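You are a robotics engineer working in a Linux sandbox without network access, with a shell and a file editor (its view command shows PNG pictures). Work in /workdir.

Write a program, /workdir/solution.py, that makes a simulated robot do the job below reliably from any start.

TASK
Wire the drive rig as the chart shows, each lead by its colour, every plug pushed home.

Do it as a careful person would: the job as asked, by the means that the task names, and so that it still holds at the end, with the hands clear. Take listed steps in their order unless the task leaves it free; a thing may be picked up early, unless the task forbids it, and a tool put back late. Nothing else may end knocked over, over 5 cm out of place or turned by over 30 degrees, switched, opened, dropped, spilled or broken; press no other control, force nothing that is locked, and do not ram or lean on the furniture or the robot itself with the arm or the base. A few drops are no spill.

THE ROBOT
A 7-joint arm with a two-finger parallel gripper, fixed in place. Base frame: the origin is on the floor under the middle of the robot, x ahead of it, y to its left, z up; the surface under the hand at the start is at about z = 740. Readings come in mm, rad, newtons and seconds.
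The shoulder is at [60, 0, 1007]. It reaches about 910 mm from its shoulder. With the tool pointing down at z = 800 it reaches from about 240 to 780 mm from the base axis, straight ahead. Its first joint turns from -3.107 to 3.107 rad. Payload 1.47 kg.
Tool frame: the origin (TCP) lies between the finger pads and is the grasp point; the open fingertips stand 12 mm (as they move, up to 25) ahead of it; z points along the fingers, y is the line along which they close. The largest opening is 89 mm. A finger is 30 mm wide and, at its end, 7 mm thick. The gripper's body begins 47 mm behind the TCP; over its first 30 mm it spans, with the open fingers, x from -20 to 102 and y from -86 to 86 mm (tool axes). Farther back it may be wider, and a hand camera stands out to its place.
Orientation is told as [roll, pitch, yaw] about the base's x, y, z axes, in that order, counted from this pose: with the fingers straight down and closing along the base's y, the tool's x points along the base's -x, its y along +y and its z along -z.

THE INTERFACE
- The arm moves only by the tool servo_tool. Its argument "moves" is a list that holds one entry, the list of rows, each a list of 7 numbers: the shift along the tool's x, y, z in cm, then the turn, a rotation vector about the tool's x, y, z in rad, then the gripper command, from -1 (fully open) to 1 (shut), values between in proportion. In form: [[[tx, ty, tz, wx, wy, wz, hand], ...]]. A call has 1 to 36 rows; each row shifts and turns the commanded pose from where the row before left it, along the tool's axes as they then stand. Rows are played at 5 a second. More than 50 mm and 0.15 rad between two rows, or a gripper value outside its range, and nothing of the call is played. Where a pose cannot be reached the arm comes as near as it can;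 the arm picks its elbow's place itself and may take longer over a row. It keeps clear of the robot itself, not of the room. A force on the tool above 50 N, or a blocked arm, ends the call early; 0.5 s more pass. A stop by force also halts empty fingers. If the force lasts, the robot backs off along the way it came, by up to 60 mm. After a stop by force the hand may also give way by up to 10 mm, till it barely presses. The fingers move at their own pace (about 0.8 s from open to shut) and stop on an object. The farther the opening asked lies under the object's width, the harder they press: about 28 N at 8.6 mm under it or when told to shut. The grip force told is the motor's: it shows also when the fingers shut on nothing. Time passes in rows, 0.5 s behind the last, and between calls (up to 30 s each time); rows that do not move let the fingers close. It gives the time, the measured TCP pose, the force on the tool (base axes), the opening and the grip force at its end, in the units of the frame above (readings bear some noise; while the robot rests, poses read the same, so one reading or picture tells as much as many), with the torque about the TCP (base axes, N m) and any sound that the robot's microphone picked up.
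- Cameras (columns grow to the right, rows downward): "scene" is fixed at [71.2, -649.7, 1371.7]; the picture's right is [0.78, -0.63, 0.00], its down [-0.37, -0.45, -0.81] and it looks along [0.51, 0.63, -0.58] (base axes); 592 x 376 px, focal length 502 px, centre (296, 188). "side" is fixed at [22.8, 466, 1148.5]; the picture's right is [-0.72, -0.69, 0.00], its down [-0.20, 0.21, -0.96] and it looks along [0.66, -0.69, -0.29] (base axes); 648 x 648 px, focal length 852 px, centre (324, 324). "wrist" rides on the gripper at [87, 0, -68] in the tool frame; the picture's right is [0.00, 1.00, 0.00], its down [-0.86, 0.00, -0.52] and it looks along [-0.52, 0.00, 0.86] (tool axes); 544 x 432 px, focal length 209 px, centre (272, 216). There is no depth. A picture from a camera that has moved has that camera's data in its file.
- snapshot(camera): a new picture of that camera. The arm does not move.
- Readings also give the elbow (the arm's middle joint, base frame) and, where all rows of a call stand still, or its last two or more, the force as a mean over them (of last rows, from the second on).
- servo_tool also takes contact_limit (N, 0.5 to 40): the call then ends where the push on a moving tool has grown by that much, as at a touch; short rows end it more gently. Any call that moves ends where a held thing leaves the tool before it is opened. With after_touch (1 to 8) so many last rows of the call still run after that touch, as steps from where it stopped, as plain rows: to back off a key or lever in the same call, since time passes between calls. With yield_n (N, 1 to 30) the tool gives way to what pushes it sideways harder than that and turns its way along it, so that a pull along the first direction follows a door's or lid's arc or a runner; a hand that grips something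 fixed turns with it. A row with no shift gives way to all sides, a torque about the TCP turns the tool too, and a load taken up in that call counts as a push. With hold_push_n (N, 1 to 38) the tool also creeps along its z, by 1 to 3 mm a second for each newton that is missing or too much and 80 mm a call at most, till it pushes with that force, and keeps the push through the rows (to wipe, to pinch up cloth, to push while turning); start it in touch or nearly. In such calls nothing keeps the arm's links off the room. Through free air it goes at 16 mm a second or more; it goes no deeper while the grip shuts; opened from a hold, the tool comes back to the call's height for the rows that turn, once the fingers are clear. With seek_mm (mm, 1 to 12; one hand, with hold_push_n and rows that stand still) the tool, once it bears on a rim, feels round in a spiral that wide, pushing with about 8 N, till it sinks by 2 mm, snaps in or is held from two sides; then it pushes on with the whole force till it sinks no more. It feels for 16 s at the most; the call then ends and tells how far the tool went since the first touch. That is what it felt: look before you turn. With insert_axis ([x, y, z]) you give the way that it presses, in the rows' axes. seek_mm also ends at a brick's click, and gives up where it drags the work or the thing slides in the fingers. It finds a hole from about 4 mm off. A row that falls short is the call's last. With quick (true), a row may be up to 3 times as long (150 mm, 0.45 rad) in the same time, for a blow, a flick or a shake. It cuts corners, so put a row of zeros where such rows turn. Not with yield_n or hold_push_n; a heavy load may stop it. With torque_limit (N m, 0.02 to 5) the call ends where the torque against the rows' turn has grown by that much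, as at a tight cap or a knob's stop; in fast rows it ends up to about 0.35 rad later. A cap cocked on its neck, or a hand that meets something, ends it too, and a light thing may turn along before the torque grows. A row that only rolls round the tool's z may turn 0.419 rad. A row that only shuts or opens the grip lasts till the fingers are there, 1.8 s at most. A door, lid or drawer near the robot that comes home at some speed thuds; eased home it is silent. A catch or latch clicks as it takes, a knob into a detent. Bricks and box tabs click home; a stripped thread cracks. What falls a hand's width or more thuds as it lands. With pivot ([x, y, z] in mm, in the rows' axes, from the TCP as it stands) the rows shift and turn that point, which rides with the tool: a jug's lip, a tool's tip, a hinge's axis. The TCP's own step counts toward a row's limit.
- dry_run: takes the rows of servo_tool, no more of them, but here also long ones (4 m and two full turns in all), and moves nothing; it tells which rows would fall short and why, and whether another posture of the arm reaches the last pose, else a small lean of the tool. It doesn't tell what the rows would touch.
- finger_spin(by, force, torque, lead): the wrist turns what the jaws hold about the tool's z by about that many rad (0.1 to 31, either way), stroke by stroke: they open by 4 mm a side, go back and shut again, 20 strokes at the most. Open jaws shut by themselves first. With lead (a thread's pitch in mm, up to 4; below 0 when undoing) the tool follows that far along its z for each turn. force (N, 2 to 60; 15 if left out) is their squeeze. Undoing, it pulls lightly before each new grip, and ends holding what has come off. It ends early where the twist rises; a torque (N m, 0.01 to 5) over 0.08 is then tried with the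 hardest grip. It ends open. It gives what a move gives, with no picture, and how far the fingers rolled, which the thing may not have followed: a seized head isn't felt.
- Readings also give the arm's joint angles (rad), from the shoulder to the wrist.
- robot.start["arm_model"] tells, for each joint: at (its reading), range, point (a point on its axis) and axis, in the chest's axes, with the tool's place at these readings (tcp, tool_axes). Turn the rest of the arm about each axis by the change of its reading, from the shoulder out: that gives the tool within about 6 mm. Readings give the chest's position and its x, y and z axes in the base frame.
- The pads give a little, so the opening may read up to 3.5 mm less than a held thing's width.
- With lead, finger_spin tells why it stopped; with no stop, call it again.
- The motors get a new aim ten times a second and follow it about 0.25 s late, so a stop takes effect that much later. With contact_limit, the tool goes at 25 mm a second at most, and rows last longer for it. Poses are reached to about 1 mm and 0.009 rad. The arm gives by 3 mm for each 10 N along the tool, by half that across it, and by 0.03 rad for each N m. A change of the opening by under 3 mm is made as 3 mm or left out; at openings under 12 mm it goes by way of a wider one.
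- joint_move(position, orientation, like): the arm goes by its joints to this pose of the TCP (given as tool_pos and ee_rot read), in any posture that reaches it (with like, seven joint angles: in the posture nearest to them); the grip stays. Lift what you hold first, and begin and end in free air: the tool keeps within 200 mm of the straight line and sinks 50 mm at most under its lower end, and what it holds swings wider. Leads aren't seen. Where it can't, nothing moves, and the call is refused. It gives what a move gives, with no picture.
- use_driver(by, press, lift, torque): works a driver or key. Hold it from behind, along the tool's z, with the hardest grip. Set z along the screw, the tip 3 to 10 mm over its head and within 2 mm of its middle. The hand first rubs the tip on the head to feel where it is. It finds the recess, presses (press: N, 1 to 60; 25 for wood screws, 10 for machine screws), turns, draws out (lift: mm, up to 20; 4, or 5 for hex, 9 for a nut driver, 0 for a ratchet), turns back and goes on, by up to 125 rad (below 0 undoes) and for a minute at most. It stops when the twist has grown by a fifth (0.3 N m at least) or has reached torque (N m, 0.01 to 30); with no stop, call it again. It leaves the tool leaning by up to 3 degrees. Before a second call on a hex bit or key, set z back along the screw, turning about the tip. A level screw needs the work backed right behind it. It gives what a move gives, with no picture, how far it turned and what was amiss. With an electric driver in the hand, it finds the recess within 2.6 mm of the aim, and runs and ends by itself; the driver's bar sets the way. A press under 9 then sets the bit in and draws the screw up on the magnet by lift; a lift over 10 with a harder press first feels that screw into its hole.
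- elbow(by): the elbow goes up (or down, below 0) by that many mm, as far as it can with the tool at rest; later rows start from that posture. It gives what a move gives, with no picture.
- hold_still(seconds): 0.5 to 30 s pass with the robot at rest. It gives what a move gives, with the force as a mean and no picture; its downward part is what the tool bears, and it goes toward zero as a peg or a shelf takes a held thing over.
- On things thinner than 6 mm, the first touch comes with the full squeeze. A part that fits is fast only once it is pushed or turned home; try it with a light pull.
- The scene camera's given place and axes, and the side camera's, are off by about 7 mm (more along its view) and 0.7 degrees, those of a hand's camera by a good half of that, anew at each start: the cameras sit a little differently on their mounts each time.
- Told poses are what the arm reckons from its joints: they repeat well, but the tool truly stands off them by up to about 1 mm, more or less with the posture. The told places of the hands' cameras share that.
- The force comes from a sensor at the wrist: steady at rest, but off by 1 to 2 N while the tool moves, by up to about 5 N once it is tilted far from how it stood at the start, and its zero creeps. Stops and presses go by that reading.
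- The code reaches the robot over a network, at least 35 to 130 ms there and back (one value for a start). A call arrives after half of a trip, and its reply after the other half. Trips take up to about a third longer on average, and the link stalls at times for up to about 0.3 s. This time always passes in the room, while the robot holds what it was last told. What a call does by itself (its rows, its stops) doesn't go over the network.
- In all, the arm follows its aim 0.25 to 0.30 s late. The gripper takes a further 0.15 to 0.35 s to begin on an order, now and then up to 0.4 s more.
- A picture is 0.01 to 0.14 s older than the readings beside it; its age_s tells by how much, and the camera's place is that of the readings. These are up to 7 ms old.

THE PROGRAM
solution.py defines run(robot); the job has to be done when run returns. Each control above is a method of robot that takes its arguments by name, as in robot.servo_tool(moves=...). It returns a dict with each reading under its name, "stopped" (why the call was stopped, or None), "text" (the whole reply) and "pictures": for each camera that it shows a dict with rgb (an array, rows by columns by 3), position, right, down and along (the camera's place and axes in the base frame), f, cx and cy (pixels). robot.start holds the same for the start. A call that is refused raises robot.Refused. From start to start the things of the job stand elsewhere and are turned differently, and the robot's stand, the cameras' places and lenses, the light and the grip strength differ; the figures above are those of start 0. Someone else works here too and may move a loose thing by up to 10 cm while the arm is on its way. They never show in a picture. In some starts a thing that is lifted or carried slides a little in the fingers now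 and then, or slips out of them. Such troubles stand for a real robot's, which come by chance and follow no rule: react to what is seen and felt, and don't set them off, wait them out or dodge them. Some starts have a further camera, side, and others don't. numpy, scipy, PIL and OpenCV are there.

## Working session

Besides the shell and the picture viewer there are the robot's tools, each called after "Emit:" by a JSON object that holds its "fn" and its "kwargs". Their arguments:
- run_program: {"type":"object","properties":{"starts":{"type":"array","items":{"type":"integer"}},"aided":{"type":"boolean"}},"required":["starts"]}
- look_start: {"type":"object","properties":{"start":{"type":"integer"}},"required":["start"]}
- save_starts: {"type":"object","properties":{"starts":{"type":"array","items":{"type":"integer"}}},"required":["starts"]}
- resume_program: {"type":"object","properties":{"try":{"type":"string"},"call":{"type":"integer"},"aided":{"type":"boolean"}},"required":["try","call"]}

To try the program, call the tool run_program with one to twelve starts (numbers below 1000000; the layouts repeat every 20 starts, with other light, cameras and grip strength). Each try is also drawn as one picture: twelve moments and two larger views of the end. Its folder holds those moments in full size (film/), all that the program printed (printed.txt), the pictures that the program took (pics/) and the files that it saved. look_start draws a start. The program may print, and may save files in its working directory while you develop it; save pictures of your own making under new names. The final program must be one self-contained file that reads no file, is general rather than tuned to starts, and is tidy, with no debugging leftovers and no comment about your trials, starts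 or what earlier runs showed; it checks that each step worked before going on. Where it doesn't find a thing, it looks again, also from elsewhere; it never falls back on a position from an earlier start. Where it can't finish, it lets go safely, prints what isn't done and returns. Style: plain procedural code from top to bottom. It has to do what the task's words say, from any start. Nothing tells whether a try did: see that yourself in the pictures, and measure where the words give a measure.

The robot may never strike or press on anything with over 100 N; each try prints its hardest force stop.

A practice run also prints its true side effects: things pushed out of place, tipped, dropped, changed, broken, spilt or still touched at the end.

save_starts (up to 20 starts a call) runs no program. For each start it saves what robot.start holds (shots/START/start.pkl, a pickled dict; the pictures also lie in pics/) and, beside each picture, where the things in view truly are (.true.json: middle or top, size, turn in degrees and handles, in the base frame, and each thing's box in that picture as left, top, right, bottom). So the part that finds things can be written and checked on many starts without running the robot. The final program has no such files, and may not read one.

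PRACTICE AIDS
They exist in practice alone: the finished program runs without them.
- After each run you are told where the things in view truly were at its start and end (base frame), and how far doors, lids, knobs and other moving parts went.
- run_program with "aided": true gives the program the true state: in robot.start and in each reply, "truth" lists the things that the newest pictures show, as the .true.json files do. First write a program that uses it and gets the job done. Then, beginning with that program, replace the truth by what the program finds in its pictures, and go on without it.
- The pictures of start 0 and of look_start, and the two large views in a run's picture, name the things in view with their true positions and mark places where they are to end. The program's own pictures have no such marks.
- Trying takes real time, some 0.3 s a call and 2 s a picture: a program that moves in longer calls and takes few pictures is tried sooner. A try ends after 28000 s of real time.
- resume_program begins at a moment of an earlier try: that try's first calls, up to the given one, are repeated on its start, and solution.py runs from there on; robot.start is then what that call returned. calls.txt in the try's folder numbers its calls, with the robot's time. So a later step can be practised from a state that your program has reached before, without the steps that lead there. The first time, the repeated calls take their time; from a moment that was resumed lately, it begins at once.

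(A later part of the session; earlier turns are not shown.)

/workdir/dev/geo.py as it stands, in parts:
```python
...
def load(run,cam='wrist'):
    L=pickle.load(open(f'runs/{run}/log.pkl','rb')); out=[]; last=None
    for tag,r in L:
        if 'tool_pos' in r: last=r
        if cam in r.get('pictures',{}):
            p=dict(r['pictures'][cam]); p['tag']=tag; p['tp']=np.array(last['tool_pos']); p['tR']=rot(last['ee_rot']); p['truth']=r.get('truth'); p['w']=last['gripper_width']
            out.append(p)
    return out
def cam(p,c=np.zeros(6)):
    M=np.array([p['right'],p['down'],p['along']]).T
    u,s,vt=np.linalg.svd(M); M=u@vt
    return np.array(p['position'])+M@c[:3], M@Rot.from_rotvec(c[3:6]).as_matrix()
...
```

View /workdir/v/m.png

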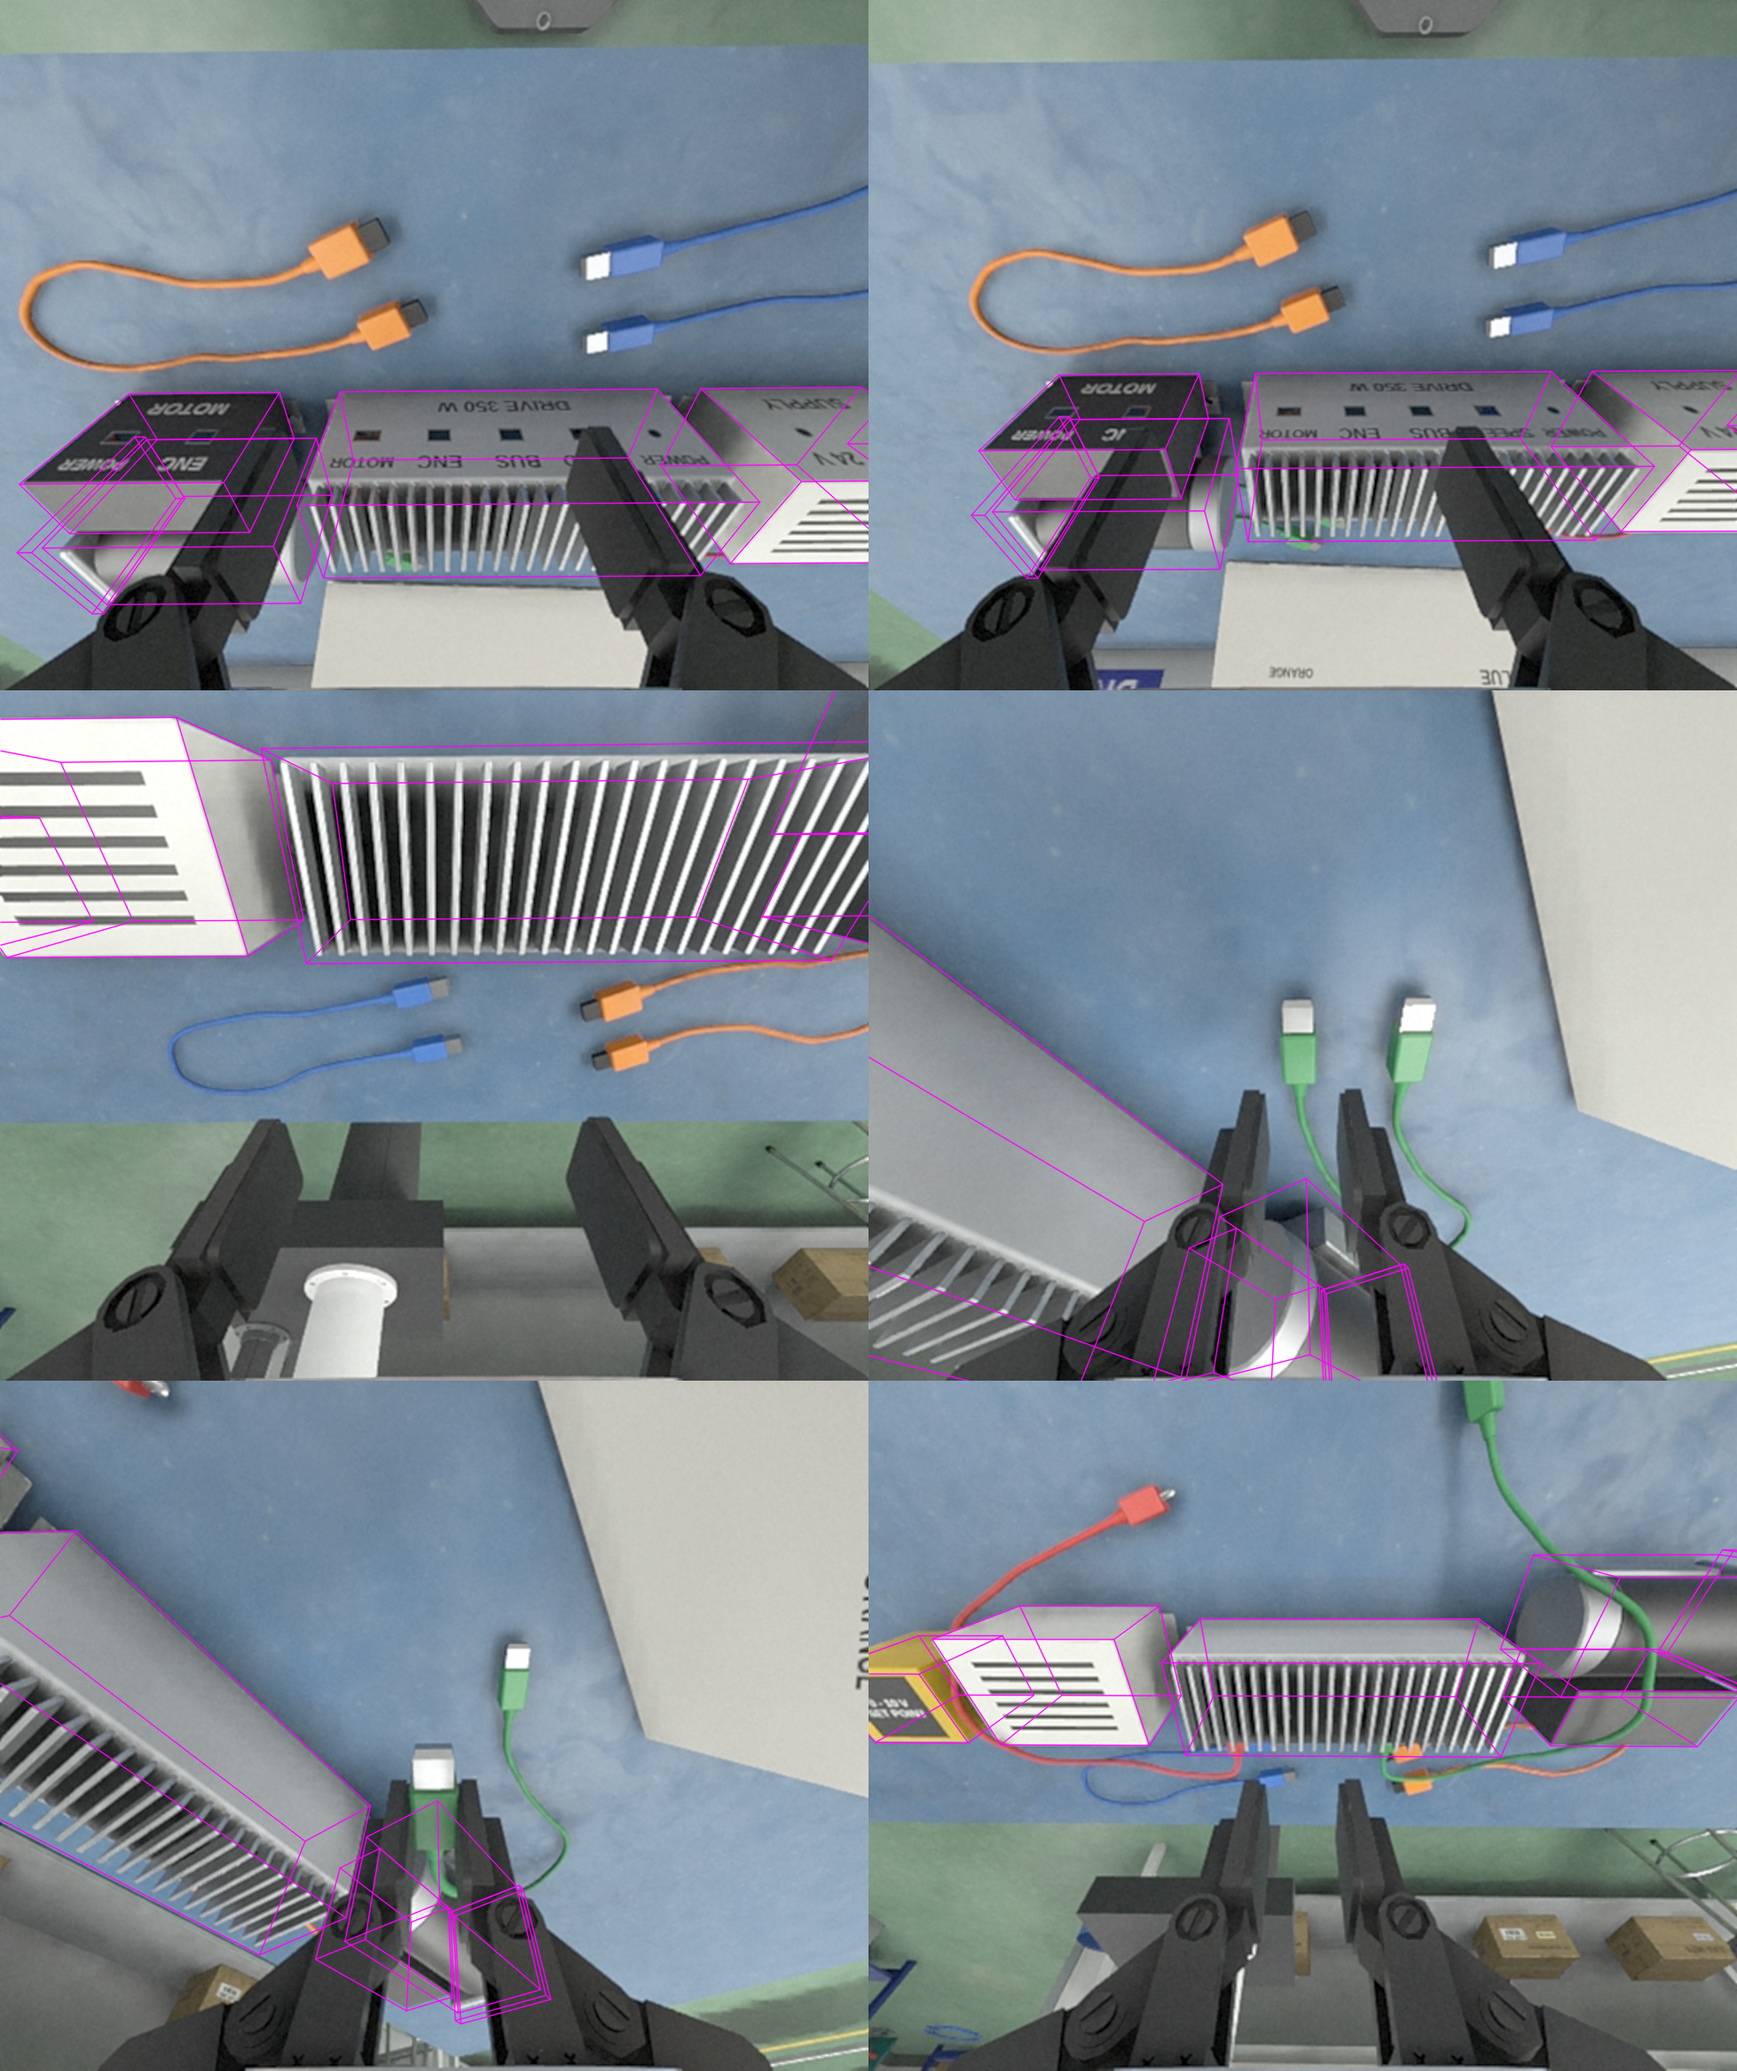

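```bash
cd /workdir; df -h . | tail -1; python3 - <<'E'
import sys; sys.path.insert(0,'dev')
from geo import *
for run in ['003_start0','006_start0']:
  for p in load(run)[:12]:
    o,M=cam(p); print(p['tag'],np.round(p['tR'].T@(o-p['tp']),2),np.round(Rot.from_matrix(p['tR'].T@M).as_rotvec(),4),p['age_s'])
print(p['position'],p['right'])
L=pickle.load(open('runs/006_start0/log.pkl','rb'))
for t,r in L:
    if t=='seek': print(r['text'])
E
ls runs/006_start0 runs/006_start0/pics; head -20 runs/006_start0/calls.txt | cut -c1-200
```

```text
/dev/vda        252G  1.6G   80G   2% /
start [ 8.72e+01 -7.00e-02 -6.83e+01] [-0.4281 -0.4259  1.5274] 0.033
cal [ 87.2    0.13 -68.1 ] [-0.4276 -0.4262  1.5277] 0.03
cal [ 8.73e+01 -7.00e-02 -6.80e+01] [-0.4275 -0.4265  1.5276] 0.026
cal [ 87.6    0.12 -67.9 ] [-0.4273 -0.426   1.5275] 0.031
cal [ 8.704e+01 -6.000e-02 -6.798e+01] [-0.4263 -0.4258  1.5284] 0.028
cal [ 86.9    0.43 -68.05] [-0.4256 -0.4265  1.5277] 0.024
cal [ 87.02   0.13 -68.08] [-0.4263 -0.4266  1.5283] 0.019
cal [ 86.8    0.35 -68.1 ] [-0.4265 -0.4266  1.5281] 0.037
cal [ 85.88   0.73 -68.  ] [-0.4232 -0.4266  1.5287] 0.042
cal [ 85.9   -0.14 -68.  ] [-0.4248 -0.4249  1.5287] 0.013
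cal [ 86.21  -0.73 -67.93] [-0.4261 -0.4249  1.5289] 0.041
cal [ 86.63  -0.75 -68.03] [-0.4272 -0.4241  1.5289] 0.036
start [ 8.72e+01 -7.00e-02 -6.83e+01] [-0.4281 -0.4259  1.5274] 0.033
pre [ 86.59   0.88 -68.05] [-0.4255 -0.4276  1.5283] 0.041
held [ 86.76   0.67 -67.79] [-0.4259 -0.4274  1.5285] 0.024
lift [ 86.49   0.86 -67.85] [-0.4253 -0.4267  1.529 ] 0.035
pre [ 86.8   -0.33 -67.94] [-0.4258 -0.4249  1.5302] 0.043
held [ 86.41  -0.19 -68.24] [-0.4256 -0.4245  1.5299] 0.034
lift [ 86.17  -0.84 -68.43] [-0.4264 -0.4242  1.5281] 0.027
o [ 85.93   0.34 -68.  ] [-0.4253 -0.4257  1.5284] 0.017
[ 709.9 -149.9 1012.3] [ 0.0058 -0.9999 -0.0143]
runs/006_start0:
calls.txt
film
film.png
log.pkl
pics
printed.txt
solution.py

runs/006_start0/pics:
000_scene.json
000_scene.png
000_side.json
000_side.png
000_wrist.json
000_wrist.png
005_wrist.json
005_wrist.png
008_wrist.json
008_wrist.png
011_wrist.json
011_wrist.png
014_scene.json
014_scene.png
016_scene.json
016_scene.png
022_side.json
022_side.png
023_scene.json
023_scene.png
028_wrist.json
028_wrist.png
032_wrist.json
032_wrist.png
034_wrist.json
034_wrist.png
036_scene.json
036_scene.png
038_scene.json
038_scene.png
044_side.json
044_side.png
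045_scene.json
045_scene.png
047_wrist.json
047_wrist.png
1 2.9 s servo_tool
2 4.1 s servo_tool
3 6.9 s servo_tool
4 7.0 s snapshot
5 9.7 s servo_tool
6 11.5 s servo_tool
7 11.6 s snapshot
8 13.3 s servo_tool
9 13.3 s snapshot
10 15.6 s servo_tool
11 17.7 s servo_tool
12 17.8 s snapshot
13 19.6 s servo_tool
14 19.7 s snapshot
15 28.2 s servo_tool
16 29.5 s servo_tool
17 31.1 s servo_tool
18 32.6 s servo_tool
19 32.6 s snapshot
20 32.8 s snapshot
```

```bash
mkdir -p /workdir/src; cd /workdir; cat > src/a_head.py <<'E'
"""Wire the drive rig as its chart shows.

The wrist camera is calibrated on the scene, the rig is measured by its sockets, and each plug is
found by fitting a model to its outline, gripped from above and pushed home.
Lengths are in mm, angles in rad, and poses are 4 x 4 matrices.
"""
from itertools import combinations, product
from types import SimpleNamespace

import cv2
import numpy as np
from numpy.linalg import inv, norm
from scipy.optimize import least_squares
from scipy.spatial.transform import Rotation

# The chart: the two sockets that each lead joins.
WIRING = {
    "blue": ("speed OUT", "drive SPEED"),
    "orange": ("motor POWER", "drive MOTOR"),
    "green": ("drive ENC", "motor ENC"),
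    "red": ("drive POWER", "supply 24 V"),
}

# The rig, in its own frame: the origin is on the table under the drive's BUS socket,
# x points into the front panels and y along them. Sockets are (y, width, height).
TABLE_Z = 740.0
SOCKET_Z = 42.0
SOCKETS = {
    "speed OUT": (310.8, 13, 9), "supply 12 V": (219.5, 6, 6), "supply 24 V": (171.0, 6, 6),
    "drive POWER": (84.5, 6, 6), "drive SPEED": (42.0, 13, 9), "drive BUS": (0.0, 13, 9),
    "drive ENC": (-42.0, 13, 9), "drive MOTOR": (-84.5, 15, 8),
    "motor ENC": (-180.5, 13, 9), "motor POWER": (-228.5, 15, 8),
}
UNITS = np.array([  # boxes: lowest and highest corner
    [[0, 276, 0], [56, 346, 72]], [[0, 140, 0], [80, 250, 74]],
    [[0, -110, 0], [70, 110, 72]], [[2, -108, 0], [68, 108, 85]],
    [[0, -257, 0], [45, -152, 72]], [[45, -272, 0], [115, -138, 70]],
    [[58, -272, 0], [102, -138, 80]], [[72, -305, 0], [90, -272, 55]],
], float)
CHART_LEAN, CHART_HEIGHT = 0.3, 290.0

# A plug, in its own frame: the origin is the middle of its body, x points to its nose.
# Sizes are (length, width, height).
BODY = {"blue": (25, 15, 14), "green": (25, 15, 14), "orange": (25, 20, 14), "red": (25, 15, 14)}
NOSE = {"blue": (12, 12, 8), "green": (12, 12, 8), "orange": (11, 14, 7), "red": (11, 5.5, 5.5)}

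# The robot.
DOWN = np.diag([-1.0, 1.0, -1.0])
SHOULDER = np.array([60.0, 0.0, 1007.0])
FULL_OPENING = 89.0
FINGER_TIP = 25.0
TRAVEL_HEIGHT = 135.0
TABLE_CHROMA = np.array([-0.21, 0.2])


# ---------------------------------------------------------------- geometry

def pose(position=(0, 0, 0), angles=(0, 0, 0)):
    """The pose, or stack of poses, with this position and (roll, pitch, yaw)."""
    turn = Rotation.from_euler("xyz", angles).as_matrix()
    result = np.zeros(np.broadcast_shapes(np.shape(position)[:-1], turn.shape[:-2]) + (4, 4))
    result[..., :3, :3], result[..., :3, 3], result[..., 3, 3] = turn, position, 1
    return result


def pose_numbers(frame):
    return np.r_[frame[:3, 3], Rotation.from_matrix(frame[:3, :3]).as_euler("xyz")]


def apply(frame, points):
    """Points given in a frame, or in a stack of frames, in the axes that the frame stands in."""
    shift = frame[..., None, :3, 3] if frame.ndim > 2 else frame[:3, 3]
    return np.asarray(points, float) @ np.swapaxes(frame[..., :3, :3], -1, -2) + shift


def unit(vectors):
    return vectors / np.maximum(norm(vectors, axis=-1, keepdims=True), 1e-9)


def wrap(angle):
    return (angle + np.pi) % (2 * np.pi) - np.pi


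def grid(xs, ys, zs):
    return np.stack(np.meshgrid(xs, ys, zs, indexing="ij"), -1).reshape(-1, 3).astype(float)


def box_distance(points, boxes):
    """Distance of each point from the nearest box, below zero inside it."""
    nearest = np.full(points.shape[:-1], np.inf)
    for low, high in boxes:
        beyond = np.maximum(low - points, points - high)
        nearest = np.minimum(nearest, norm(np.maximum(beyond, 0), axis=-1) + np.minimum(beyond.max(-1), 0))
    return nearest


def hidden(eye, points, boxes):
    """Whether a box stands between the eye and each point."""
    result = np.zeros(points.shape[:-1], bool)
    way = points - eye + 1e-6
    for low, high in boxes:
        first, second = (low - eye) / way, (high - eye) / way
        enter, leave = np.minimum(first, second).max(-1), np.maximum(first, second).min(-1)
        result |= (enter < leave) & (enter < 1) & (leave > 0)
    return result


def climb(score, starts, spread, rounds=30, size=60):
    """Improve each start by an evolution strategy; return the best result and its score."""
    random = np.random.default_rng(0)
    mean = np.array(starts, float)
    count, dims = mean.shape
    shape = np.tile(np.diag(np.square(spread, dtype=float)), (count, 1, 1))
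    for _ in range(rounds):
        root = np.linalg.cholesky(shape + 1e-12 * np.eye(dims))
        steps = random.normal(size=(count, size, dims)) @ np.swapaxes(root, 1, 2)
        scores = score((mean[:, None] + steps).reshape(-1, dims)).reshape(count, size)
        best = np.take_along_axis(steps, np.argsort(-scores)[:, :size // 5, None], 1)
        shape = 0.5 * shape + 0.5 * np.swapaxes(best, 1, 2) @ best / best.shape[1]
        mean += best.mean(1)
    scores = score(mean)
    return mean[np.argmax(scores)], scores.max()


E
cat > src/b_move.py <<'E'
# ---------------------------------------------------------------- moving the arm

def hand_pose(position, yaw, lean=(0, 0, 0)):
    """A pose of the tool: fingers down, turned by yaw, then leant by a level rotation vector."""
    result = pose(position, (0, 0, yaw))
    result[:3, :3] = Rotation.from_rotvec(lean).as_matrix() @ result[:3, :3] @ DOWN
    return result


def yaw_and_lean(tool):
    axis = np.cross([0, 0, -1], tool[:3, 2])
    lean = unit(axis) * np.arctan2(norm(axis), -tool[2, 2])
    upright = Rotation.from_rotvec(-lean).as_matrix() @ tool[:3, :3] @ DOWN
    return np.arctan2(upright[1, 0], upright[0, 0]), lean


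def bearing(tool):
    return np.arctan2(tool[1, 3] - SHOULDER[1], tool[0, 3] - SHOULDER[0])


def wrist_angle(tool):
    """About where the last joint stands at this pose."""
    return wrap(np.pi + bearing(tool) - yaw_and_lean(tool)[0])


def within_reach(tool):
    """Whether the arm's sixth joint would lie neither too far from the shoulder nor too near."""
    axis = tool[:3, 2]
    flange = tool[:3, 3] - 247 * axis - SHOULDER
    joint = flange - 76 * unit(flange - axis * (flange @ axis))
    return norm(joint) < 638 and norm(flange[:2]) > 185


def shifted(frame, by):
    return pose(by) @ frame


def note(job, reply):
    job.reading = reply
    job.tool = pose(reply["tool_pos"], reply["ee_rot"])
    job.tool[:3, :3] = job.tool[:3, :3] @ DOWN
    return reply


def path_between(start, goal, step, turn=None):
    """Poses from start to goal, at most one row apart."""
    (yaw, lean), (end_yaw, end_lean) = yaw_and_lean(start), yaw_and_lean(goal)
    turn = wrap(end_yaw - yaw) if turn is None else turn
    way = goal[:3, 3] - start[:3, 3]
    count = int(np.ceil(max(norm(way) / step, (abs(turn) + norm(end_lean - lean)) / 0.14, 1)))
    return [hand_pose(start[:3, 3] + part * way, yaw + part * turn, lean + part * (end_lean - lean))
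            for part in np.linspace(0, 1, count + 1)]


def rows_along(job, path):
    steps = [inv(before) @ after for before, after in zip(path, path[1:])]
    return [[*(step[:3, 3] / 10).tolist(), *Rotation.from_matrix(step[:3, :3]).as_rotvec().tolist(), job.grip]
            for step in steps]


def follow(job, path, limit=None):
    """Run along a path that begins at the tool; False if a touch or a stop ended it."""
    rows = rows_along(job, path + path[-1:])
    options = {"contact_limit": limit} if limit else {}
    for first in range(0, len(rows), 36):
        if note(job, job.robot.servo_tool(moves=[rows[first:first + 36]], **options))["stopped"]:
            return False
    return True


def move(job, goal, step=40, limit=None):
    return follow(job, path_between(job.tool, goal, step), limit)


def settle(job, goal, limit=None):
    """Move to the goal and take out what error is left."""
    for _ in range(3):
        if not move(job, goal, 10, limit):
            return False
        error = pose_numbers(inv(goal) @ job.tool)
        if norm(error[:3]) < 0.6 and norm(error[3:]) < 0.01:
            break
    return True


def route(job, goal, height, step=40):
    """A path that rises to the height, crosses over, turning the way the wrist has room for, and comes down."""
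    start, joint = job.tool, job.reading["joint angles"][6]
    turn = joint + wrap(wrist_angle(start) - joint) - wrist_angle(goal) + bearing(goal) - bearing(start)
    up, over = (shifted(end, (0, 0, max(0, job.rig[2, 3] + height - end[2, 3]))) for end in (start, goal))
    return (path_between(start, up, step) + path_between(up, over, step, turn)[1:]
            + path_between(over, goal, step)[1:])


def travel(job, goal):
    return follow(job, route(job, goal, TRAVEL_HEIGHT))


def set_opening(job, width):
    job.grip = 1 - 2 * width / FULL_OPENING
    note(job, job.robot.servo_tool(moves=[[[0, 0, 0, 0, 0, 0, job.grip]] * 3]))


E
cat > src/c_pic.py <<'E'
# ---------------------------------------------------------------- pictures

def make_view(job, picture):
    axes = Rotation.from_matrix(np.array([picture["right"], picture["down"], picture["along"]]).T)
    told = np.eye(4)
    told[:3, :3], told[:3, 3] = axes.as_matrix(), picture["position"]
    return SimpleNamespace(rgb=np.asarray(picture["rgb"], np.float32), told=told, camera=told @ job.mount_error,
                           focal=picture["f"], centre=np.array([picture["cx"], picture["cy"]]) - 0.5, tool=job.tool)


def look(job):
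    return make_view(job, job.robot.snapshot(camera="wrist")["pictures"]["wrist"])


def look_from(job, goal):
    travel(job, goal)
    return look(job)


def to_pixels(view, local):
    """Pixels of points given in the camera's axes; far outside the picture for those behind it."""
    depth = local[..., 2:]
    return np.where(depth > 5, local[..., :2] * view.focal / np.maximum(depth, 5) + view.centre, -1000)


def project(view, points):
    return to_pixels(view, apply(inv(view.camera), points))


def rays(view, pixels):
    flat = (pixels - view.centre) / view.focal
    return unit(np.concatenate([flat, np.ones_like(flat[..., :1])], -1))


def sample(image, pixels, blank=0.0, method=cv2.INTER_LINEAR):
    """The image's values at an array of pixels."""
    flat = pixels.reshape(-1, 2).astype(np.float32)
    padded = np.resize(flat, (len(flat) // 256 + 1, 256, 2))
    values = cv2.remap(image, padded, None, method, borderValue=(blank,) * 4)
    return values.reshape((-1,) + image.shape[2:])[:len(flat)].reshape(pixels.shape[:-1] + image.shape[2:])


def chroma(rgb):
    """The logarithms of red over green and of blue over green."""
    level = np.log(cv2.GaussianBlur(rgb, (0, 0), 0.6) + 4)
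    return level[..., [0, 2]] - level[..., 1:2]


def ramp(values, none, full):
    return np.clip((values - none) / (full - none), 0, 1)


def colour_map(job, view, colour):
    """How far each pixel has the colour, from 0 to 1."""
    red, blue = np.moveaxis(chroma(view.rgb) - job.colour_cast, -1, 0)
    if colour == "blue":
        match = ramp(blue, 0.28, 0.44) * ramp(red, -0.1, -0.25)
    elif colour == "green":
        match = ramp(red, -0.35, -0.55) * ramp(blue, -0.05, -0.22)
    elif colour == "red":
        match = ramp(red, 0.3, 0.7) * ramp(blue + 0.3 * red, -0.2, 0.0)
    elif colour == "orange":
        match = ramp(red, 0.12, 0.32) * ramp(blue + 0.3 * red, -0.1, -0.3) * ramp(blue + 3.5 * red, -0.2, 0.2)
    elif colour == "yellow":
        match = ramp(red, -0.05, 0.05) * ramp(blue + 3.5 * red, 0.2, -0.1)
    elif colour == "grey":
        match = ramp(np.hypot(red, blue), 0.22, 0.12)
    else:
        match = ramp(np.hypot(red - TABLE_CHROMA[0], blue - TABLE_CHROMA[1]), 0.22, 0.12)
    return match.astype(np.float32)


def measure_colour_cast(job, views, points):
    """The camera's colour cast, from the commonest bluish colour at these points of the table."""
    seen = np.concatenate([sample(chroma(view.rgb), project(view, points), np.nan) for view in views])
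    typical = np.median(seen[seen[:, 1] - seen[:, 0] > 0.2], 0)
    job.colour_cast = np.nan_to_num(typical - TABLE_CHROMA)


E
cat > src/d_rig.py <<'E'
# ---------------------------------------------------------------- the rig and the chart

def spot_rig(job, view):
    """The rig's rough pose from the colours of its tops, and how well they match."""
    measure_colour_cast(job, [view], grid(np.arange(350, 750, 10), np.arange(-500, 300, 10), [TABLE_Z]))
    grey, table = colour_map(job, view, "grey"), colour_map(job, view, "table")
    light = view.rgb.mean(-1) / np.median(view.rgb.mean(-1)[table > 0.5])
    marks = [
        (colour_map(job, view, "yellow"), np.r_[grid([3, 53], range(280, 346, 12), [72]),
                                                grid(range(4, 56, 12), [279, 343], [72])]),
        (grey * ramp(light, 1.1, 1.5), grid([4, 76], range(144, 250, 17), [74])),
        (grey, grid([4, 35, 66], range(-105, 110, 30), [80])),
        (1 - table, grid([4, 40], range(-252, -152, 24), [72])),
        (table, np.r_[grid([-14], range(-250, 350, 50), [0]), grid([10, 45], [366], [72])]),
        (table, np.r_[grid([90], range(-100, 110, 50), [85]), grid([95], range(150, 350, 48), [74])]),
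    ]

    def score(numbers):
        rigs = pose(np.c_[numbers[:, :2], np.full(len(numbers), TABLE_Z)], numbers[:, 2:] * [0, 0, 1])
        return np.mean([sample(image, project(view, apply(rigs, points))).mean(1) for image, points in marks], 0)

    tries = grid(np.arange(280, 720, 8), np.arange(-520, 250, 8), np.arange(-0.3, 0.31, 0.06))
    (x, y, yaw), match = climb(score, tries[np.argsort(-score(tries))[:4]], (5, 5, 0.03), 15)
    return pose((x, y, TABLE_Z), (0, 0, yaw)), match


def find_rig(job):
    """Look over the table from high up until the rig is seen."""
    for x, y in ((480, -100), (480, 120), (420, -320), (580, -100)):
        view = look_from(job, hand_pose((x, y, 1100), np.arctan2(y, x - SHOULDER[0]) + 0.3))
        rig, match = spot_rig(job, view)
        if match > 0.65:
            job.rig = rig
            return True
    return False


def survey(job):
    """Pictures of the rig from all sides; the first four look at its front panels."""
    stations = [((-55, -130, 110), 0.7, (0, 0, 0)), ((-55, 30, 110), 0.9, (0, 0.3, 0)),
                ((-30, 270, 135), 1.3, (0.3, 0, 0)), ((-50, 200, 135), -0.7, (0, 0, 0)),
                ((0, 20, 160), -1.5, (0, -0.3, 0)), ((50, 160, 220), np.pi, (0, 0, 0)),
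                ((50, -110, 220), np.pi, (0, 0, 0)), ((-20, -60, 150), 2.0, (-0.3, 0, 0))]
    views = {}
    for index in (0, 1, 2, 7, 6, 5, 4, 3):
        views[index] = look_from(job, job.rig @ hand_pose(*stations[index]))
    return [views[index] for index in sorted(views)]


def match_features(job, views):
    """Pairs of rays that meet, from features matched on the table, the panels and the tops."""
    sift, pairs = cv2.SIFT_create(contrastThreshold=0.02), []
    planes = [((-170, 380, 5), (0, -0.7, 0), (0.7, 0, 0), (980, 600)),
              ((0, 360, 95), (0, -0.5, 0), (0, 0, -0.5), (1280, 200)),
              ((-20, 370, 73), (0, -0.5, 0), (0.5, 0, 0), (1300, 260))]
    for corner, right, down, (width, height) in planes:
        steps = np.array([right, down])
        spots = apply(job.rig, corner + np.stack(np.meshgrid(range(width), range(height)), -1) @ steps)
        found = []
        for index, view in enumerate(views):
            flat = sample(view.rgb.mean(-1) + 1, project(view, spots), method=cv2.INTER_CUBIC)
            inside = cv2.erode(np.uint8(flat > 0), np.ones((15, 15)))
            keys, marks = sift.detectAndCompute(np.uint8(np.clip(flat * 105 / np.median(view.rgb), 0, 255)), inside)
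            if len(keys) > 2:
                places = np.array([key.pt for key in keys]) - 0.25
                found.append((index, places, marks, rays(view, project(view, apply(job.rig, corner + places @ steps)))))
        for (one, places, marks, ways), (other, places2, marks2, ways2) in combinations(found, 2):
            for best, next_best in cv2.BFMatcher().knnMatch(marks, marks2, k=2):
                here, there = best.queryIdx, best.trainIdx
                if best.distance < 0.7 * next_best.distance and norm(places[here] - places2[there]) < 50:
                    pairs.append([one, other, *ways[here], *ways2[there]])
    return np.array(pairs).reshape(-1, 8)


def calibrate(job, views):
    """Find how the camera sits on its mount, so that matched rays meet."""
    pairs = match_features(job, views)
    one, other = pairs[:, 0].astype(int), pairs[:, 1].astype(int)
    told = np.array([view.told for view in views])

    def misses(error):
        cameras = told @ pose(error[:3], error[3:])
        first = np.einsum("nij,nj->ni", cameras[one, :3, :3], pairs[:, 2:5])
        second = np.einsum("nij,nj->ni", cameras[other, :3, :3], pairs[:, 5:8])
        base = cameras[other, :3, 3] - cameras[one, :3, 3]
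        scale = np.hypot(norm(np.cross(base, first), axis=1), norm(np.cross(base, second), axis=1))
        return np.r_[(np.cross(first, second) * base).sum(1) / scale * views[0].focal, error[:3] / 20, error[3:] / 0.05]

    error = np.zeros(6)
    for tolerance in (2.0, 0.4):
        error = least_squares(misses, error, loss="cauchy", f_scale=tolerance, x_scale=[1] * 3 + [0.005] * 3).x
    job.mount_error = pose(error[:3], error[3:])
    for view in views:
        view.camera = view.told @ job.mount_error


def fit_sockets(job, views):
    """The rig's exact pose from its dark sockets, and how well they match."""
    inner, outer = [], []
    for name, (y, width, height) in SOCKETS.items():
        if not name.startswith("motor"):
            angles = np.arange(12) * np.pi / 6
            ring = np.c_[np.zeros(12), np.cos(angles), np.sin(angles)]
            ring /= 1 if width == height else np.abs(ring).max(1, keepdims=True)
            inner.append([0, y, SOCKET_Z] + ring * [0, width / 2 - 0.8, height / 2 - 0.8])
            outer.append([0, y, SOCKET_Z] + ring * [0, width / 2 + 0.8, height / 2 + 0.8])
    rims = np.concatenate(inner + outer)
    images = [np.log(view.rgb.mean(-1) + 10) for view in views]

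    def score(numbers):
        points = apply(job.rig @ pose(numbers[:, :3], numbers[:, 3:] * [0, 0, 1]), rims)
        total = 0
        for view, image in zip(views, images):
            dark, light = np.split(sample(image, project(view, points), np.nan), 2, axis=1)
            total += np.tanh(2 * np.nan_to_num(light - dark)).mean(1)
        return total / len(views)

    tries = np.array(list(product(np.arange(-18, 19, 2.0), np.arange(-18, 19, 2.0), (-4, 0, 4),
                                  np.arange(-0.04, 0.041, 0.01))))
    best, match = climb(score, tries[np.argsort(-score(tries))[:6]], (1.5, 1.5, 1.5, 0.006))
    return job.rig @ pose(best[:3], (0, 0, best[3])), match


def find_chart(job, views):
    """Measure where the chart's lower edge stands behind the rig, if these views show it."""
    xs, ys = np.arange(130, 480, 2.0), np.arange(-500, 600, 5.0)
    points = grid(xs, ys, [0])
    white, seen = np.zeros(len(points)), np.zeros(len(points))
    for view in views:
        light = view.rgb.mean(-1)
        table = colour_map(job, view, "table")
        card = colour_map(job, view, "grey") * ramp(light / np.median(light[table > 0.5]), 1.0, 1.25)
        pixels = project(view, apply(job.rig, points))
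        clear = ~hidden(apply(inv(job.rig), view.camera[:3, 3]), points, UNITS + [[-8] * 3, [8] * 3])
        white += sample(card, pixels) * clear
        seen += sample(card + table, pixels) * clear
    state = np.where(seen > 0.5, 2 * white / np.maximum(seen, 0.5) - 1, 0).reshape(len(xs), len(ys))
    edges = np.array([state[i:i + 8].mean(0) - state[i - 4:i].mean(0) for i in range(4, len(xs) - 8)])
    foot = np.c_[xs[4 + edges.argmax(0)], ys][edges.max(0) > 1.5]
    lines = [(slope, offset) for slope in np.arange(-0.6, 0.6, 0.02) for offset in foot[:, 0] - slope * foot[:, 1]]
    fits = [np.abs(foot[:, 0] - slope * foot[:, 1] - offset) < 4 for slope, offset in lines]
    foot = foot[max(fits, key=np.sum)] if fits else foot
    if len(foot) >= 30:
        slope, offset = np.polyfit(foot[:, 1], foot[:, 0], 1)
        job.chart = job.rig @ pose((offset, 0, 0), (0, CHART_LEAN, -np.arctan(slope)))
        job.chart_box = np.array([[[0, foot[0, 1] - 40, -50], [200, foot[-1, 1] + 40, CHART_HEIGHT]]])


E
cat > dev/wrap.py <<'E'


# ================================================================ development logging
import pickle as _pickle, traceback as _tb, time as _time
_LOG = []
class _Proxy:
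    def __init__(s, r):
        s._r = r; s.start = r.start; s.Refused = r.Refused; _LOG.append(('start', {}, _strip(r.start)))
    def __getattr__(s, n):
        f = getattr(s._r, n)
        def g(**k):
            r = f(**k); _LOG.append((n, k, _strip(r))); return r
        return g
def _strip(r):
    r = dict(r)
    r['pictures'] = {c: {k: v for k, v in p.items() if k != 'rgb'} for c, p in r.get('pictures', {}).items()}
    return r
def _trace(name):
    f = globals()[name]
    def g(*a, **k):
        n0 = len(_LOG); r = f(*a, **k)
        keep = lambda x: [v if isinstance(v, (str, int, float, tuple, bool, np.bool_, type(None))) or (isinstance(v, np.ndarray) and v.size < 100) else ([getattr(q, 'n', None) for q in v] if isinstance(v, list) else getattr(v, 'n', None)) for v in x]
        if name == 'make_view': r.n = len(_LOG) - 1; return r
        _LOG.append(('#' + name, dict(args=keep(a), n0=n0), keep([r])[0])); return r
    globals()[name] = g
for _n in ['make_view', 'spot_rig', 'fit_sockets', 'calibrate', 'find_chart', 'fit_plug', 'fit_loose_plug', 'fit_held_plug', 'plan_grasp', 'pick_up', 'insert', 'push_home', 'lay_down', 'gap_to_panel', 'find_plug', 'carry']:
    if _n in globals(): _trace(_n)
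_JOB = []
_new_job = new_job
def new_job(robot):
    j = _new_job(robot); _JOB.append(j); return j
_run = run
def run(robot):
    try:
        _run(_Proxy(robot))
    except Exception:
        print(_tb.format_exc())
    finally:
        j = {k: v for k, v in vars(_JOB[0]).items() if k not in ('robot', 'reading', 'lens')} if _JOB else {}
        _pickle.dump((_LOG, j), open('log.pkl', 'wb'))
        print('cpu', round(_time.process_time()), 'calls', sum(l[0][0] != '#' for l in _LOG), 'pics', sum(l[0] == 'snapshot' for l in _LOG))
E
cat > dev/x_survey.py <<'E'
def new_job(robot):
    job = SimpleNamespace(robot=robot, grip=-1.0, mount_error=np.eye(4), colour_cast=np.zeros(2), rig=pose((0, 0, TABLE_Z)), chart=None)
    note(job, robot.start)
    return job
def run(robot):
    job = new_job(robot)
    print(find_rig(job), pose_numbers(job.rig).round(3))
    views = survey(job)
    calibrate(job, views); print(pose_numbers(job.mount_error).round(4))
    job.rig, m = fit_sockets(job, views[:4]); print(pose_numbers(job.rig).round(3), m)
    find_chart(job, views[4:]); print(job.chart is not None and pose_numbers(job.chart).round(2))
E
cat src/a_head.py src/b_move.py src/c_pic.py src/d_rig.py dev/x_survey.py > dev/cur.py
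cat > dev/t1.py <<'E'
import sys,pickle,time; sys.path.insert(0,'dev')
from cur import *
for s in range(20):
    st=pickle.load(open(f'shots/{s}/start.pkl','rb'))
    job=new_job(SimpleNamespace(start=st)); v=make_view(job,st['pictures']['wrist'])
    t=time.time(); r,m=spot_rig(job,v); print(s,pose_numbers(r)[[0,1,5]].round(3),round(m,2),job.colour_cast.round(2),round(time.time()-t,1))
E
python3 dev/t1.py
```

```text
0 [ 5.63932e+02 -1.71289e+02  1.60000e-02] 0.91 [-0.02 -0.01] 0.7
1 [ 4.61408e+02 -1.25332e+02 -5.00000e-03] 0.96 [0.02 0.02] 0.6
2 [ 3.60748e+02 -2.33960e+01 -6.00000e-03] 0.76 [-0.06  0.05] 0.6
3 [ 5.08898e+02 -1.85100e+01  5.00000e-03] 0.82 [-0.02  0.01] 0.7
4 [ 5.09815e+02 -1.74021e+02 -8.00000e-03] 0.97 [ 0.01 -0.01] 0.6
5 [ 5.12586e+02 -1.78169e+02  3.90000e-02] 0.87 [-0.04  0.04] 0.6
6 [ 4.23386e+02 -1.25345e+02  1.90000e-02] 0.89 [-0.02  0.09] 0.6
7 [ 4.14593e+02 -2.28841e+02 -1.00000e-03] 0.8 [-0.04  0.03] 0.6
8 [ 5.02509e+02 -6.62730e+01 -3.70000e-02] 0.87 [ 0.03 -0.01] 0.7
9 [ 3.58243e+02 -2.55380e+01  1.80000e-02] 0.81 [0.02 0.01] 0.6
10 [ 5.12515e+02 -7.75550e+01  1.50000e-02] 0.88 [-0.    0.02] 0.6
11 [ 3.51478e+02 -1.78156e+02 -3.20000e-02] 0.84 [0.02 0.02] 0.6
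12 [ 4.16373e+02 -1.23479e+02  4.00000e-03] 0.86 [-0.04  0.02] 0.6
13 [ 3.55390e+02 -1.24222e+02 -5.00000e-03] 0.91 [0.02 0.07] 0.6
14 [ 4.07526e+02 -1.79408e+02 -1.00000e-02] 0.92 [-0.    0.01] 0.6
15 [ 4.60397e+02 -2.68130e+01  1.00000e-03] 0.89 [-0.02  0.04] 0.7
16 [ 4.05739e+02 -1.23538e+02 -7.00000e-03] 0.91 [-0.04  0.01] 0.7
17 [ 5.08052e+02 -2.30810e+01 -9.00000e-03] 0.7 [-0.05  0.07] 0.9
18 [ 4.47200e+02 -2.33207e+02 -1.90000e-02] 0.88 [0.02 0.  ] 1.0
19 [ 4.84929e+02 -2.12333e+02  5.60000e-02] 0.65 [ 0.08 -0.05] 0.9
```

```bash
cd /workdir; cat >> dev/x_survey.py <<'E'
    set_opening(job, 30)
    # close looks at the plugs, placed by the truth
    seen = []
    for tag, k, r in _LOG:
        for t in (r.get('truth') or []) if isinstance(r, dict) else []:
            if t['name'].endswith('plug') and not any(norm(np.array(t['centre']) - c['centre']) < 5 for c in seen): seen.append(t)
    for col in WIRING:
        c = np.mean([t['centre'] for t in seen if t['name'].startswith(col)], 0)
        for dy in (-75, 75):
            look_from(job, hand_pose((max(c[0] - 87, 255), c[1] + dy, 875), np.pi))
    if abs(robot.start['tool_pos'][0] - 443.2) < 1:
        move(job, hand_pose((400, 0, 900), np.pi))
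        for lean in (-0.3, 0, 0.3):
            for z in (766, 875):
                for xs in ([260, 245, 230, 215, 200, 185, 170, 155], [700, 720, 740, 760, 780, 800, 820, 840]):
                    out = []
                    for x in xs:
                        g = hand_pose((x, 0, z), np.pi, (0, lean, 0))
                        r = robot.dry_run(moves=[rows_along(job, [job.tool, g])])
                        out.append((x, int(within_reach(g)), int('short' in r['text'] and 'no row' not in r['text'].lower())))
                        if lean == 0 and z == 766 and x in (260, 155, 840): print({k: v for k, v in r.items()})
E
cat src/a_head.py src/b_move.py src/c_pic.py src/d_rig.py dev/x_survey.py dev/wrap.py > solution.py
```

```text
(no output)
```

Emit:
{"fn": "run_program", "kwargs": {"starts": [0,1,2], "aided": true}}

```text
start 0: the program ran to its end; ended at 71 s after 132 calls; force stops 0; side effects: none; picture: runs/007_start0/film.png
truly, at the start (base frame, mm): blue rig lead middle [461.0, 9.0, 743.0]; blue plug middle [466.0, -117.0, 747.0], turned -167.0 degrees; blue plug middle [512.0, -106.0, 747.0], turned -167.0 degrees; red rig lead middle [733.0, 15.0, 743.0]; red plug middle [724.0, -108.0, 747.0], turned 165.0 degrees; green rig lead middle [710.0, -355.0, 743.0]; green plug middle [728.0, -227.0, 747.0], turned -34.0 degrees; green plug middle [768.0, -254.0, 747.0], turned -34.0 degrees; orange rig lead middle [504.0, -376.0, 743.0]; orange plug middle [460.0, -266.0, 747.0], turned 23.0 degrees; orange plug middle [505.0, -247.0, 747.0], turned 23.0 degrees
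truly, at the end (base frame, mm): blue rig lead middle [461.0, 9.0, 743.0]; blue plug middle [466.0, -117.0, 747.0], turned -167.0 degrees; blue plug middle [512.0, -106.0, 747.0], turned -167.0 degrees; red rig lead middle [733.0, 15.0, 743.0]; red plug middle [724.0, -108.0, 747.0], turned 165.0 degrees; green rig lead middle [710.0, -355.0, 743.0]; green plug middle [728.0, -227.0, 747.0], turned -34.0 degrees; green plug middle [768.0, -254.0, 747.0], turned -34.0 degrees; orange rig lead middle [504.0, -376.0, 743.0]; orange plug middle [460.0, -266.0, 747.0], turned 23.0 degrees; orange plug middle [505.0, -247.0, 747.0], turned 23.0 degrees
20.0, 14.0, 48.0], 'yaw': 23.0, 'tilt': 90, 'foot_top_z': [740.0, 754.0]}], 'pictures': {}}
{'stopped': None, 'text': 'would fall short: row 1 (row 1: joint 1 at its end (1 is at the shoulder); short by 59.0 mm and 0.0 rad; no clear posture reaches the last pose from here; it does with the tool turned by [0.0, -0.524, 0.0] rad about the base axes)', 'would fall short': 'row 1 (row 1: joint 1 at its end (1 is at the shoulder); short by 59.0 mm and 0.0 rad; no clear posture reaches the last pose from here; it does with the tool turned by [0.0, -0.524, 0.0] rad about the base axes)', 'truth': [{'name': 'blue rig lead', 'centre': [461.0, 9.0, 743.0], 'corners': [[507.0, -84.0, 747.0], [464.0, 88.0, 742.0], [425.0, 82.0, 742.0], [460.0, -95.0, 747.0]], 'top_z': 747.0}, {'name': 'blue plug', 'centre': [466.0, -117.0, 747.0], 'size': [15.0, 14.0, 49.0], 'yaw': -167.0, 'tilt': 90, 'foot_top_z': [740.0, 754.0]}, {'name': 'blue plug', 'centre': [512.0, -106.0, 747.0], 'size': [15.0, 14.0, 49.0], 'yaw': -167.0, 'tilt': 90, 'foot_top_z': [740.0, 754.0]}, {'name': 'red rig lead', 'centre': [733.0, 15.0, 743.0], 'corners': [[772.0, 88.0, 742.0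], [726.0, 94.0, 742.0], [683.0, -75.0, 747.0], [729.0, -88.0, 747.0]], 'top_z': 747.0}, {'name': 'red plug', 'centre': [678.0, -95.0, 747.0], 'size': [15.0, 14.0, 46.0], 'yaw': 165.0, 'tilt': 90, 'foot_top_z': [740.0, 754.0]}, {'name': 'red plug', 'centre': [724.0, -108.0, 747.0], 'size': [15.0, 14.0, 46.0], 'yaw': 165.0, 'tilt': 90, 'foot_top_z': [740.0, 754.0]}, {'name': 'green rig lead', 'centre': [710.0, -355.0, 743.0], 'corners': [[755.0, -273.0, 747.0], [715.0, -246.0, 747.0], [681.0, -435.0, 742.0], [719.0, -435.0, 742.0]], 'top_z': 747.0}, {'name': 'green plug', 'centre': [728.0, -227.0, 747.0], 'size': [15.0, 14.0, 49.0], 'yaw': -34.0, 'tilt': 90, 'foot_top_z': [740.0, 754.0]}, {'name': 'green plug', 'centre': [768.0, -254.0, 747.0], 'size': [15.0, 14.0, 49.0], 'yaw': -34.0, 'tilt': 90, 'foot_top_z': [740.0, 754.0]}, {'name': 'orange rig lead', 'centre': [504.0, -376.0, 743.0], 'corners': [[529.0, -455.0, 742.0], [513.0, -268.0, 747.0], [469.0, -287.0, 747.0], [494.0, -460.0, 742.0]], 'top_z': 747.0}, {'name': 'orange plug', 'centre': [460.0, -266.0, 747.0], 'size': [20.0, 14.0, 48.0], 'yaw': 23.0, 'tilt': 90, 'foot_top_z': [740.0, 754.0]}, {'name': 'orange plug', 'centre': [505.0, -247.0, 747.0], 'size': [20.0, 14.0, 48.0], 'yaw': 23.0, 'tilt': 90, 'foot_top_z': [740.0, 754.0]}], 'pictures': {}}
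cpu 11 calls 133 pics 17

start 1: the program ran to its end; ended at 65 s after 36 calls; force stops 0; side effects: none; picture: runs/007_start1/film.png
truly, at the start (base frame, mm): blue rig lead middle [338.0, 99.0, 743.0]; blue plug middle [335.0, -26.0, 747.0], turned -170.0 degrees; blue plug middle [382.0, -18.0, 747.0], turned -170.0 degrees; red rig lead middle [615.0, 165.0, 743.0]; red plug middle [591.0, 43.0, 747.0], turned 180.0 degrees; red plug middle [639.0, 43.0, 747.0], turned 180.0 degrees; green rig lead middle [627.0, -185.0, 743.0]; green plug middle [589.0, -65.0, 747.0], turned 7.0 degrees; green plug middle [637.0, -59.0, 747.0], turned 7.0 degrees; orange rig lead middle [301.0, -266.0, 743.0]; orange plug middle [324.0, -143.0, 747.0], turned -22.0 degrees; orange plug middle [368.0, -161.0, 747.0], turned -22.0 degrees
truly, at the end (base frame, mm): blue rig lead middle [338.0, 99.0, 743.0]; blue plug middle [335.0, -26.0, 747.0], turned -170.0 degrees; blue plug middle [382.0, -18.0, 747.0], turned -170.0 degrees; red rig lead middle [615.0, 165.0, 743.0]; red plug middle [591.0, 43.0, 747.0], turned 180.0 degrees; red plug middle [639.0, 43.0, 747.0], turned 180.0 degrees; green rig lead middle [627.0, -185.0, 743.0]; green plug middle [589.0, -65.0, 747.0], turned 7.0 degrees; green plug middle [637.0, -59.0, 747.0], turned 7.0 degrees; orange rig lead middle [301.0, -266.0, 743.0]; orange plug middle [324.0, -143.0, 747.0], turned -22.0 degrees; orange plug middle [368.0, -161.0, 747.0], turned -22.0 degrees; wiring chart middle [822.0, -201.0, 873.0], turned -85.0 degrees
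True [ 4.60446e+02 -1.21959e+02  7.40000e+02  0.00000e+00  0.00000e+00
  3.00000e-03]
[-2.0030e-01 -3.2759e+00  3.3738e+00  2.3000e-03 -5.4000e-03 -5.9000e-03]
[ 4.58650e+02 -1.25608e+02  7.39596e+02  0.00000e+00  0.00000e+00
 -2.00000e-03] 0.4852301
[ 7.2104e+02 -1.2614e+02  7.3960e+02  0.0000e+00  3.0000e-01  8.0000e-02]
cpu 9 calls 37 pics 17

start 2: the program ran to its end; ended at 68 s after 36 calls; force stops 0; side effects: none; picture: runs/007_start2/film.png
truly, at the start (base frame, mm): blue rig lead middle [315.0, 202.0, 743.0]; blue plug middle [282.0, 81.0, 747.0], turned 176.0 degrees; blue plug middle [330.0, 78.0, 747.0], turned 176.0 degrees; red rig lead middle [514.0, 158.0, 743.0]; red plug middle [460.0, 47.0, 747.0], turned 165.0 degrees; red plug middle [507.0, 34.0, 747.0], turned 165.0 degrees; green rig lead middle [557.0, -226.0, 743.0]; green plug middle [470.0, -136.0, 747.0], turned 33.0 degrees; green plug middle [510.0, -110.0, 747.0], turned 33.0 degrees; orange rig lead middle [247.0, -162.0, 743.0]; orange plug middle [242.0, -37.0, 747.0], turned -9.0 degrees; orange plug middle [290.0, -45.0, 747.0], turned -9.0 degrees
truly, at the end (base frame, mm): blue rig lead middle [315.0, 202.0, 743.0]; blue plug middle [282.0, 81.0, 747.0], turned 176.0 degrees; blue plug middle [330.0, 78.0, 747.0], turned 176.0 degrees; red rig lead middle [514.0, 158.0, 743.0]; red plug middle [460.0, 47.0, 747.0], turned 165.0 degrees; red plug middle [507.0, 34.0, 747.0], turned 165.0 degrees; green rig lead middle [557.0, -226.0, 743.0]; green plug middle [470.0, -136.0, 747.0], turned 33.0 degrees; green plug middle [510.0, -110.0, 747.0], turned 33.0 degrees; orange rig lead middle [247.0, -162.0, 743.0]; orange plug middle [242.0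, -37.0, 747.0], turned -9.0 degrees; orange plug middle [290.0, -45.0, 747.0], turned -9.0 degrees; wiring chart middle [711.0, -103.0, 873.0], turned -88.0 degrees
True [ 3.62019e+02 -2.21880e+01  7.40000e+02  0.00000e+00  0.00000e+00
 -7.00000e-03]
[-0.1998 -0.1701 -0.1871  0.0029 -0.0064 -0.0021]
[ 3.59570e+02 -2.42300e+01  7.39985e+02  0.00000e+00  0.00000e+00
 -1.00000e-03] 0.4980191
[ 6.1687e+02 -2.4410e+01  7.3998e+02  0.0000e+00  3.0000e-01  3.0000e-02]
cpu 12 calls 37 pics 17
```

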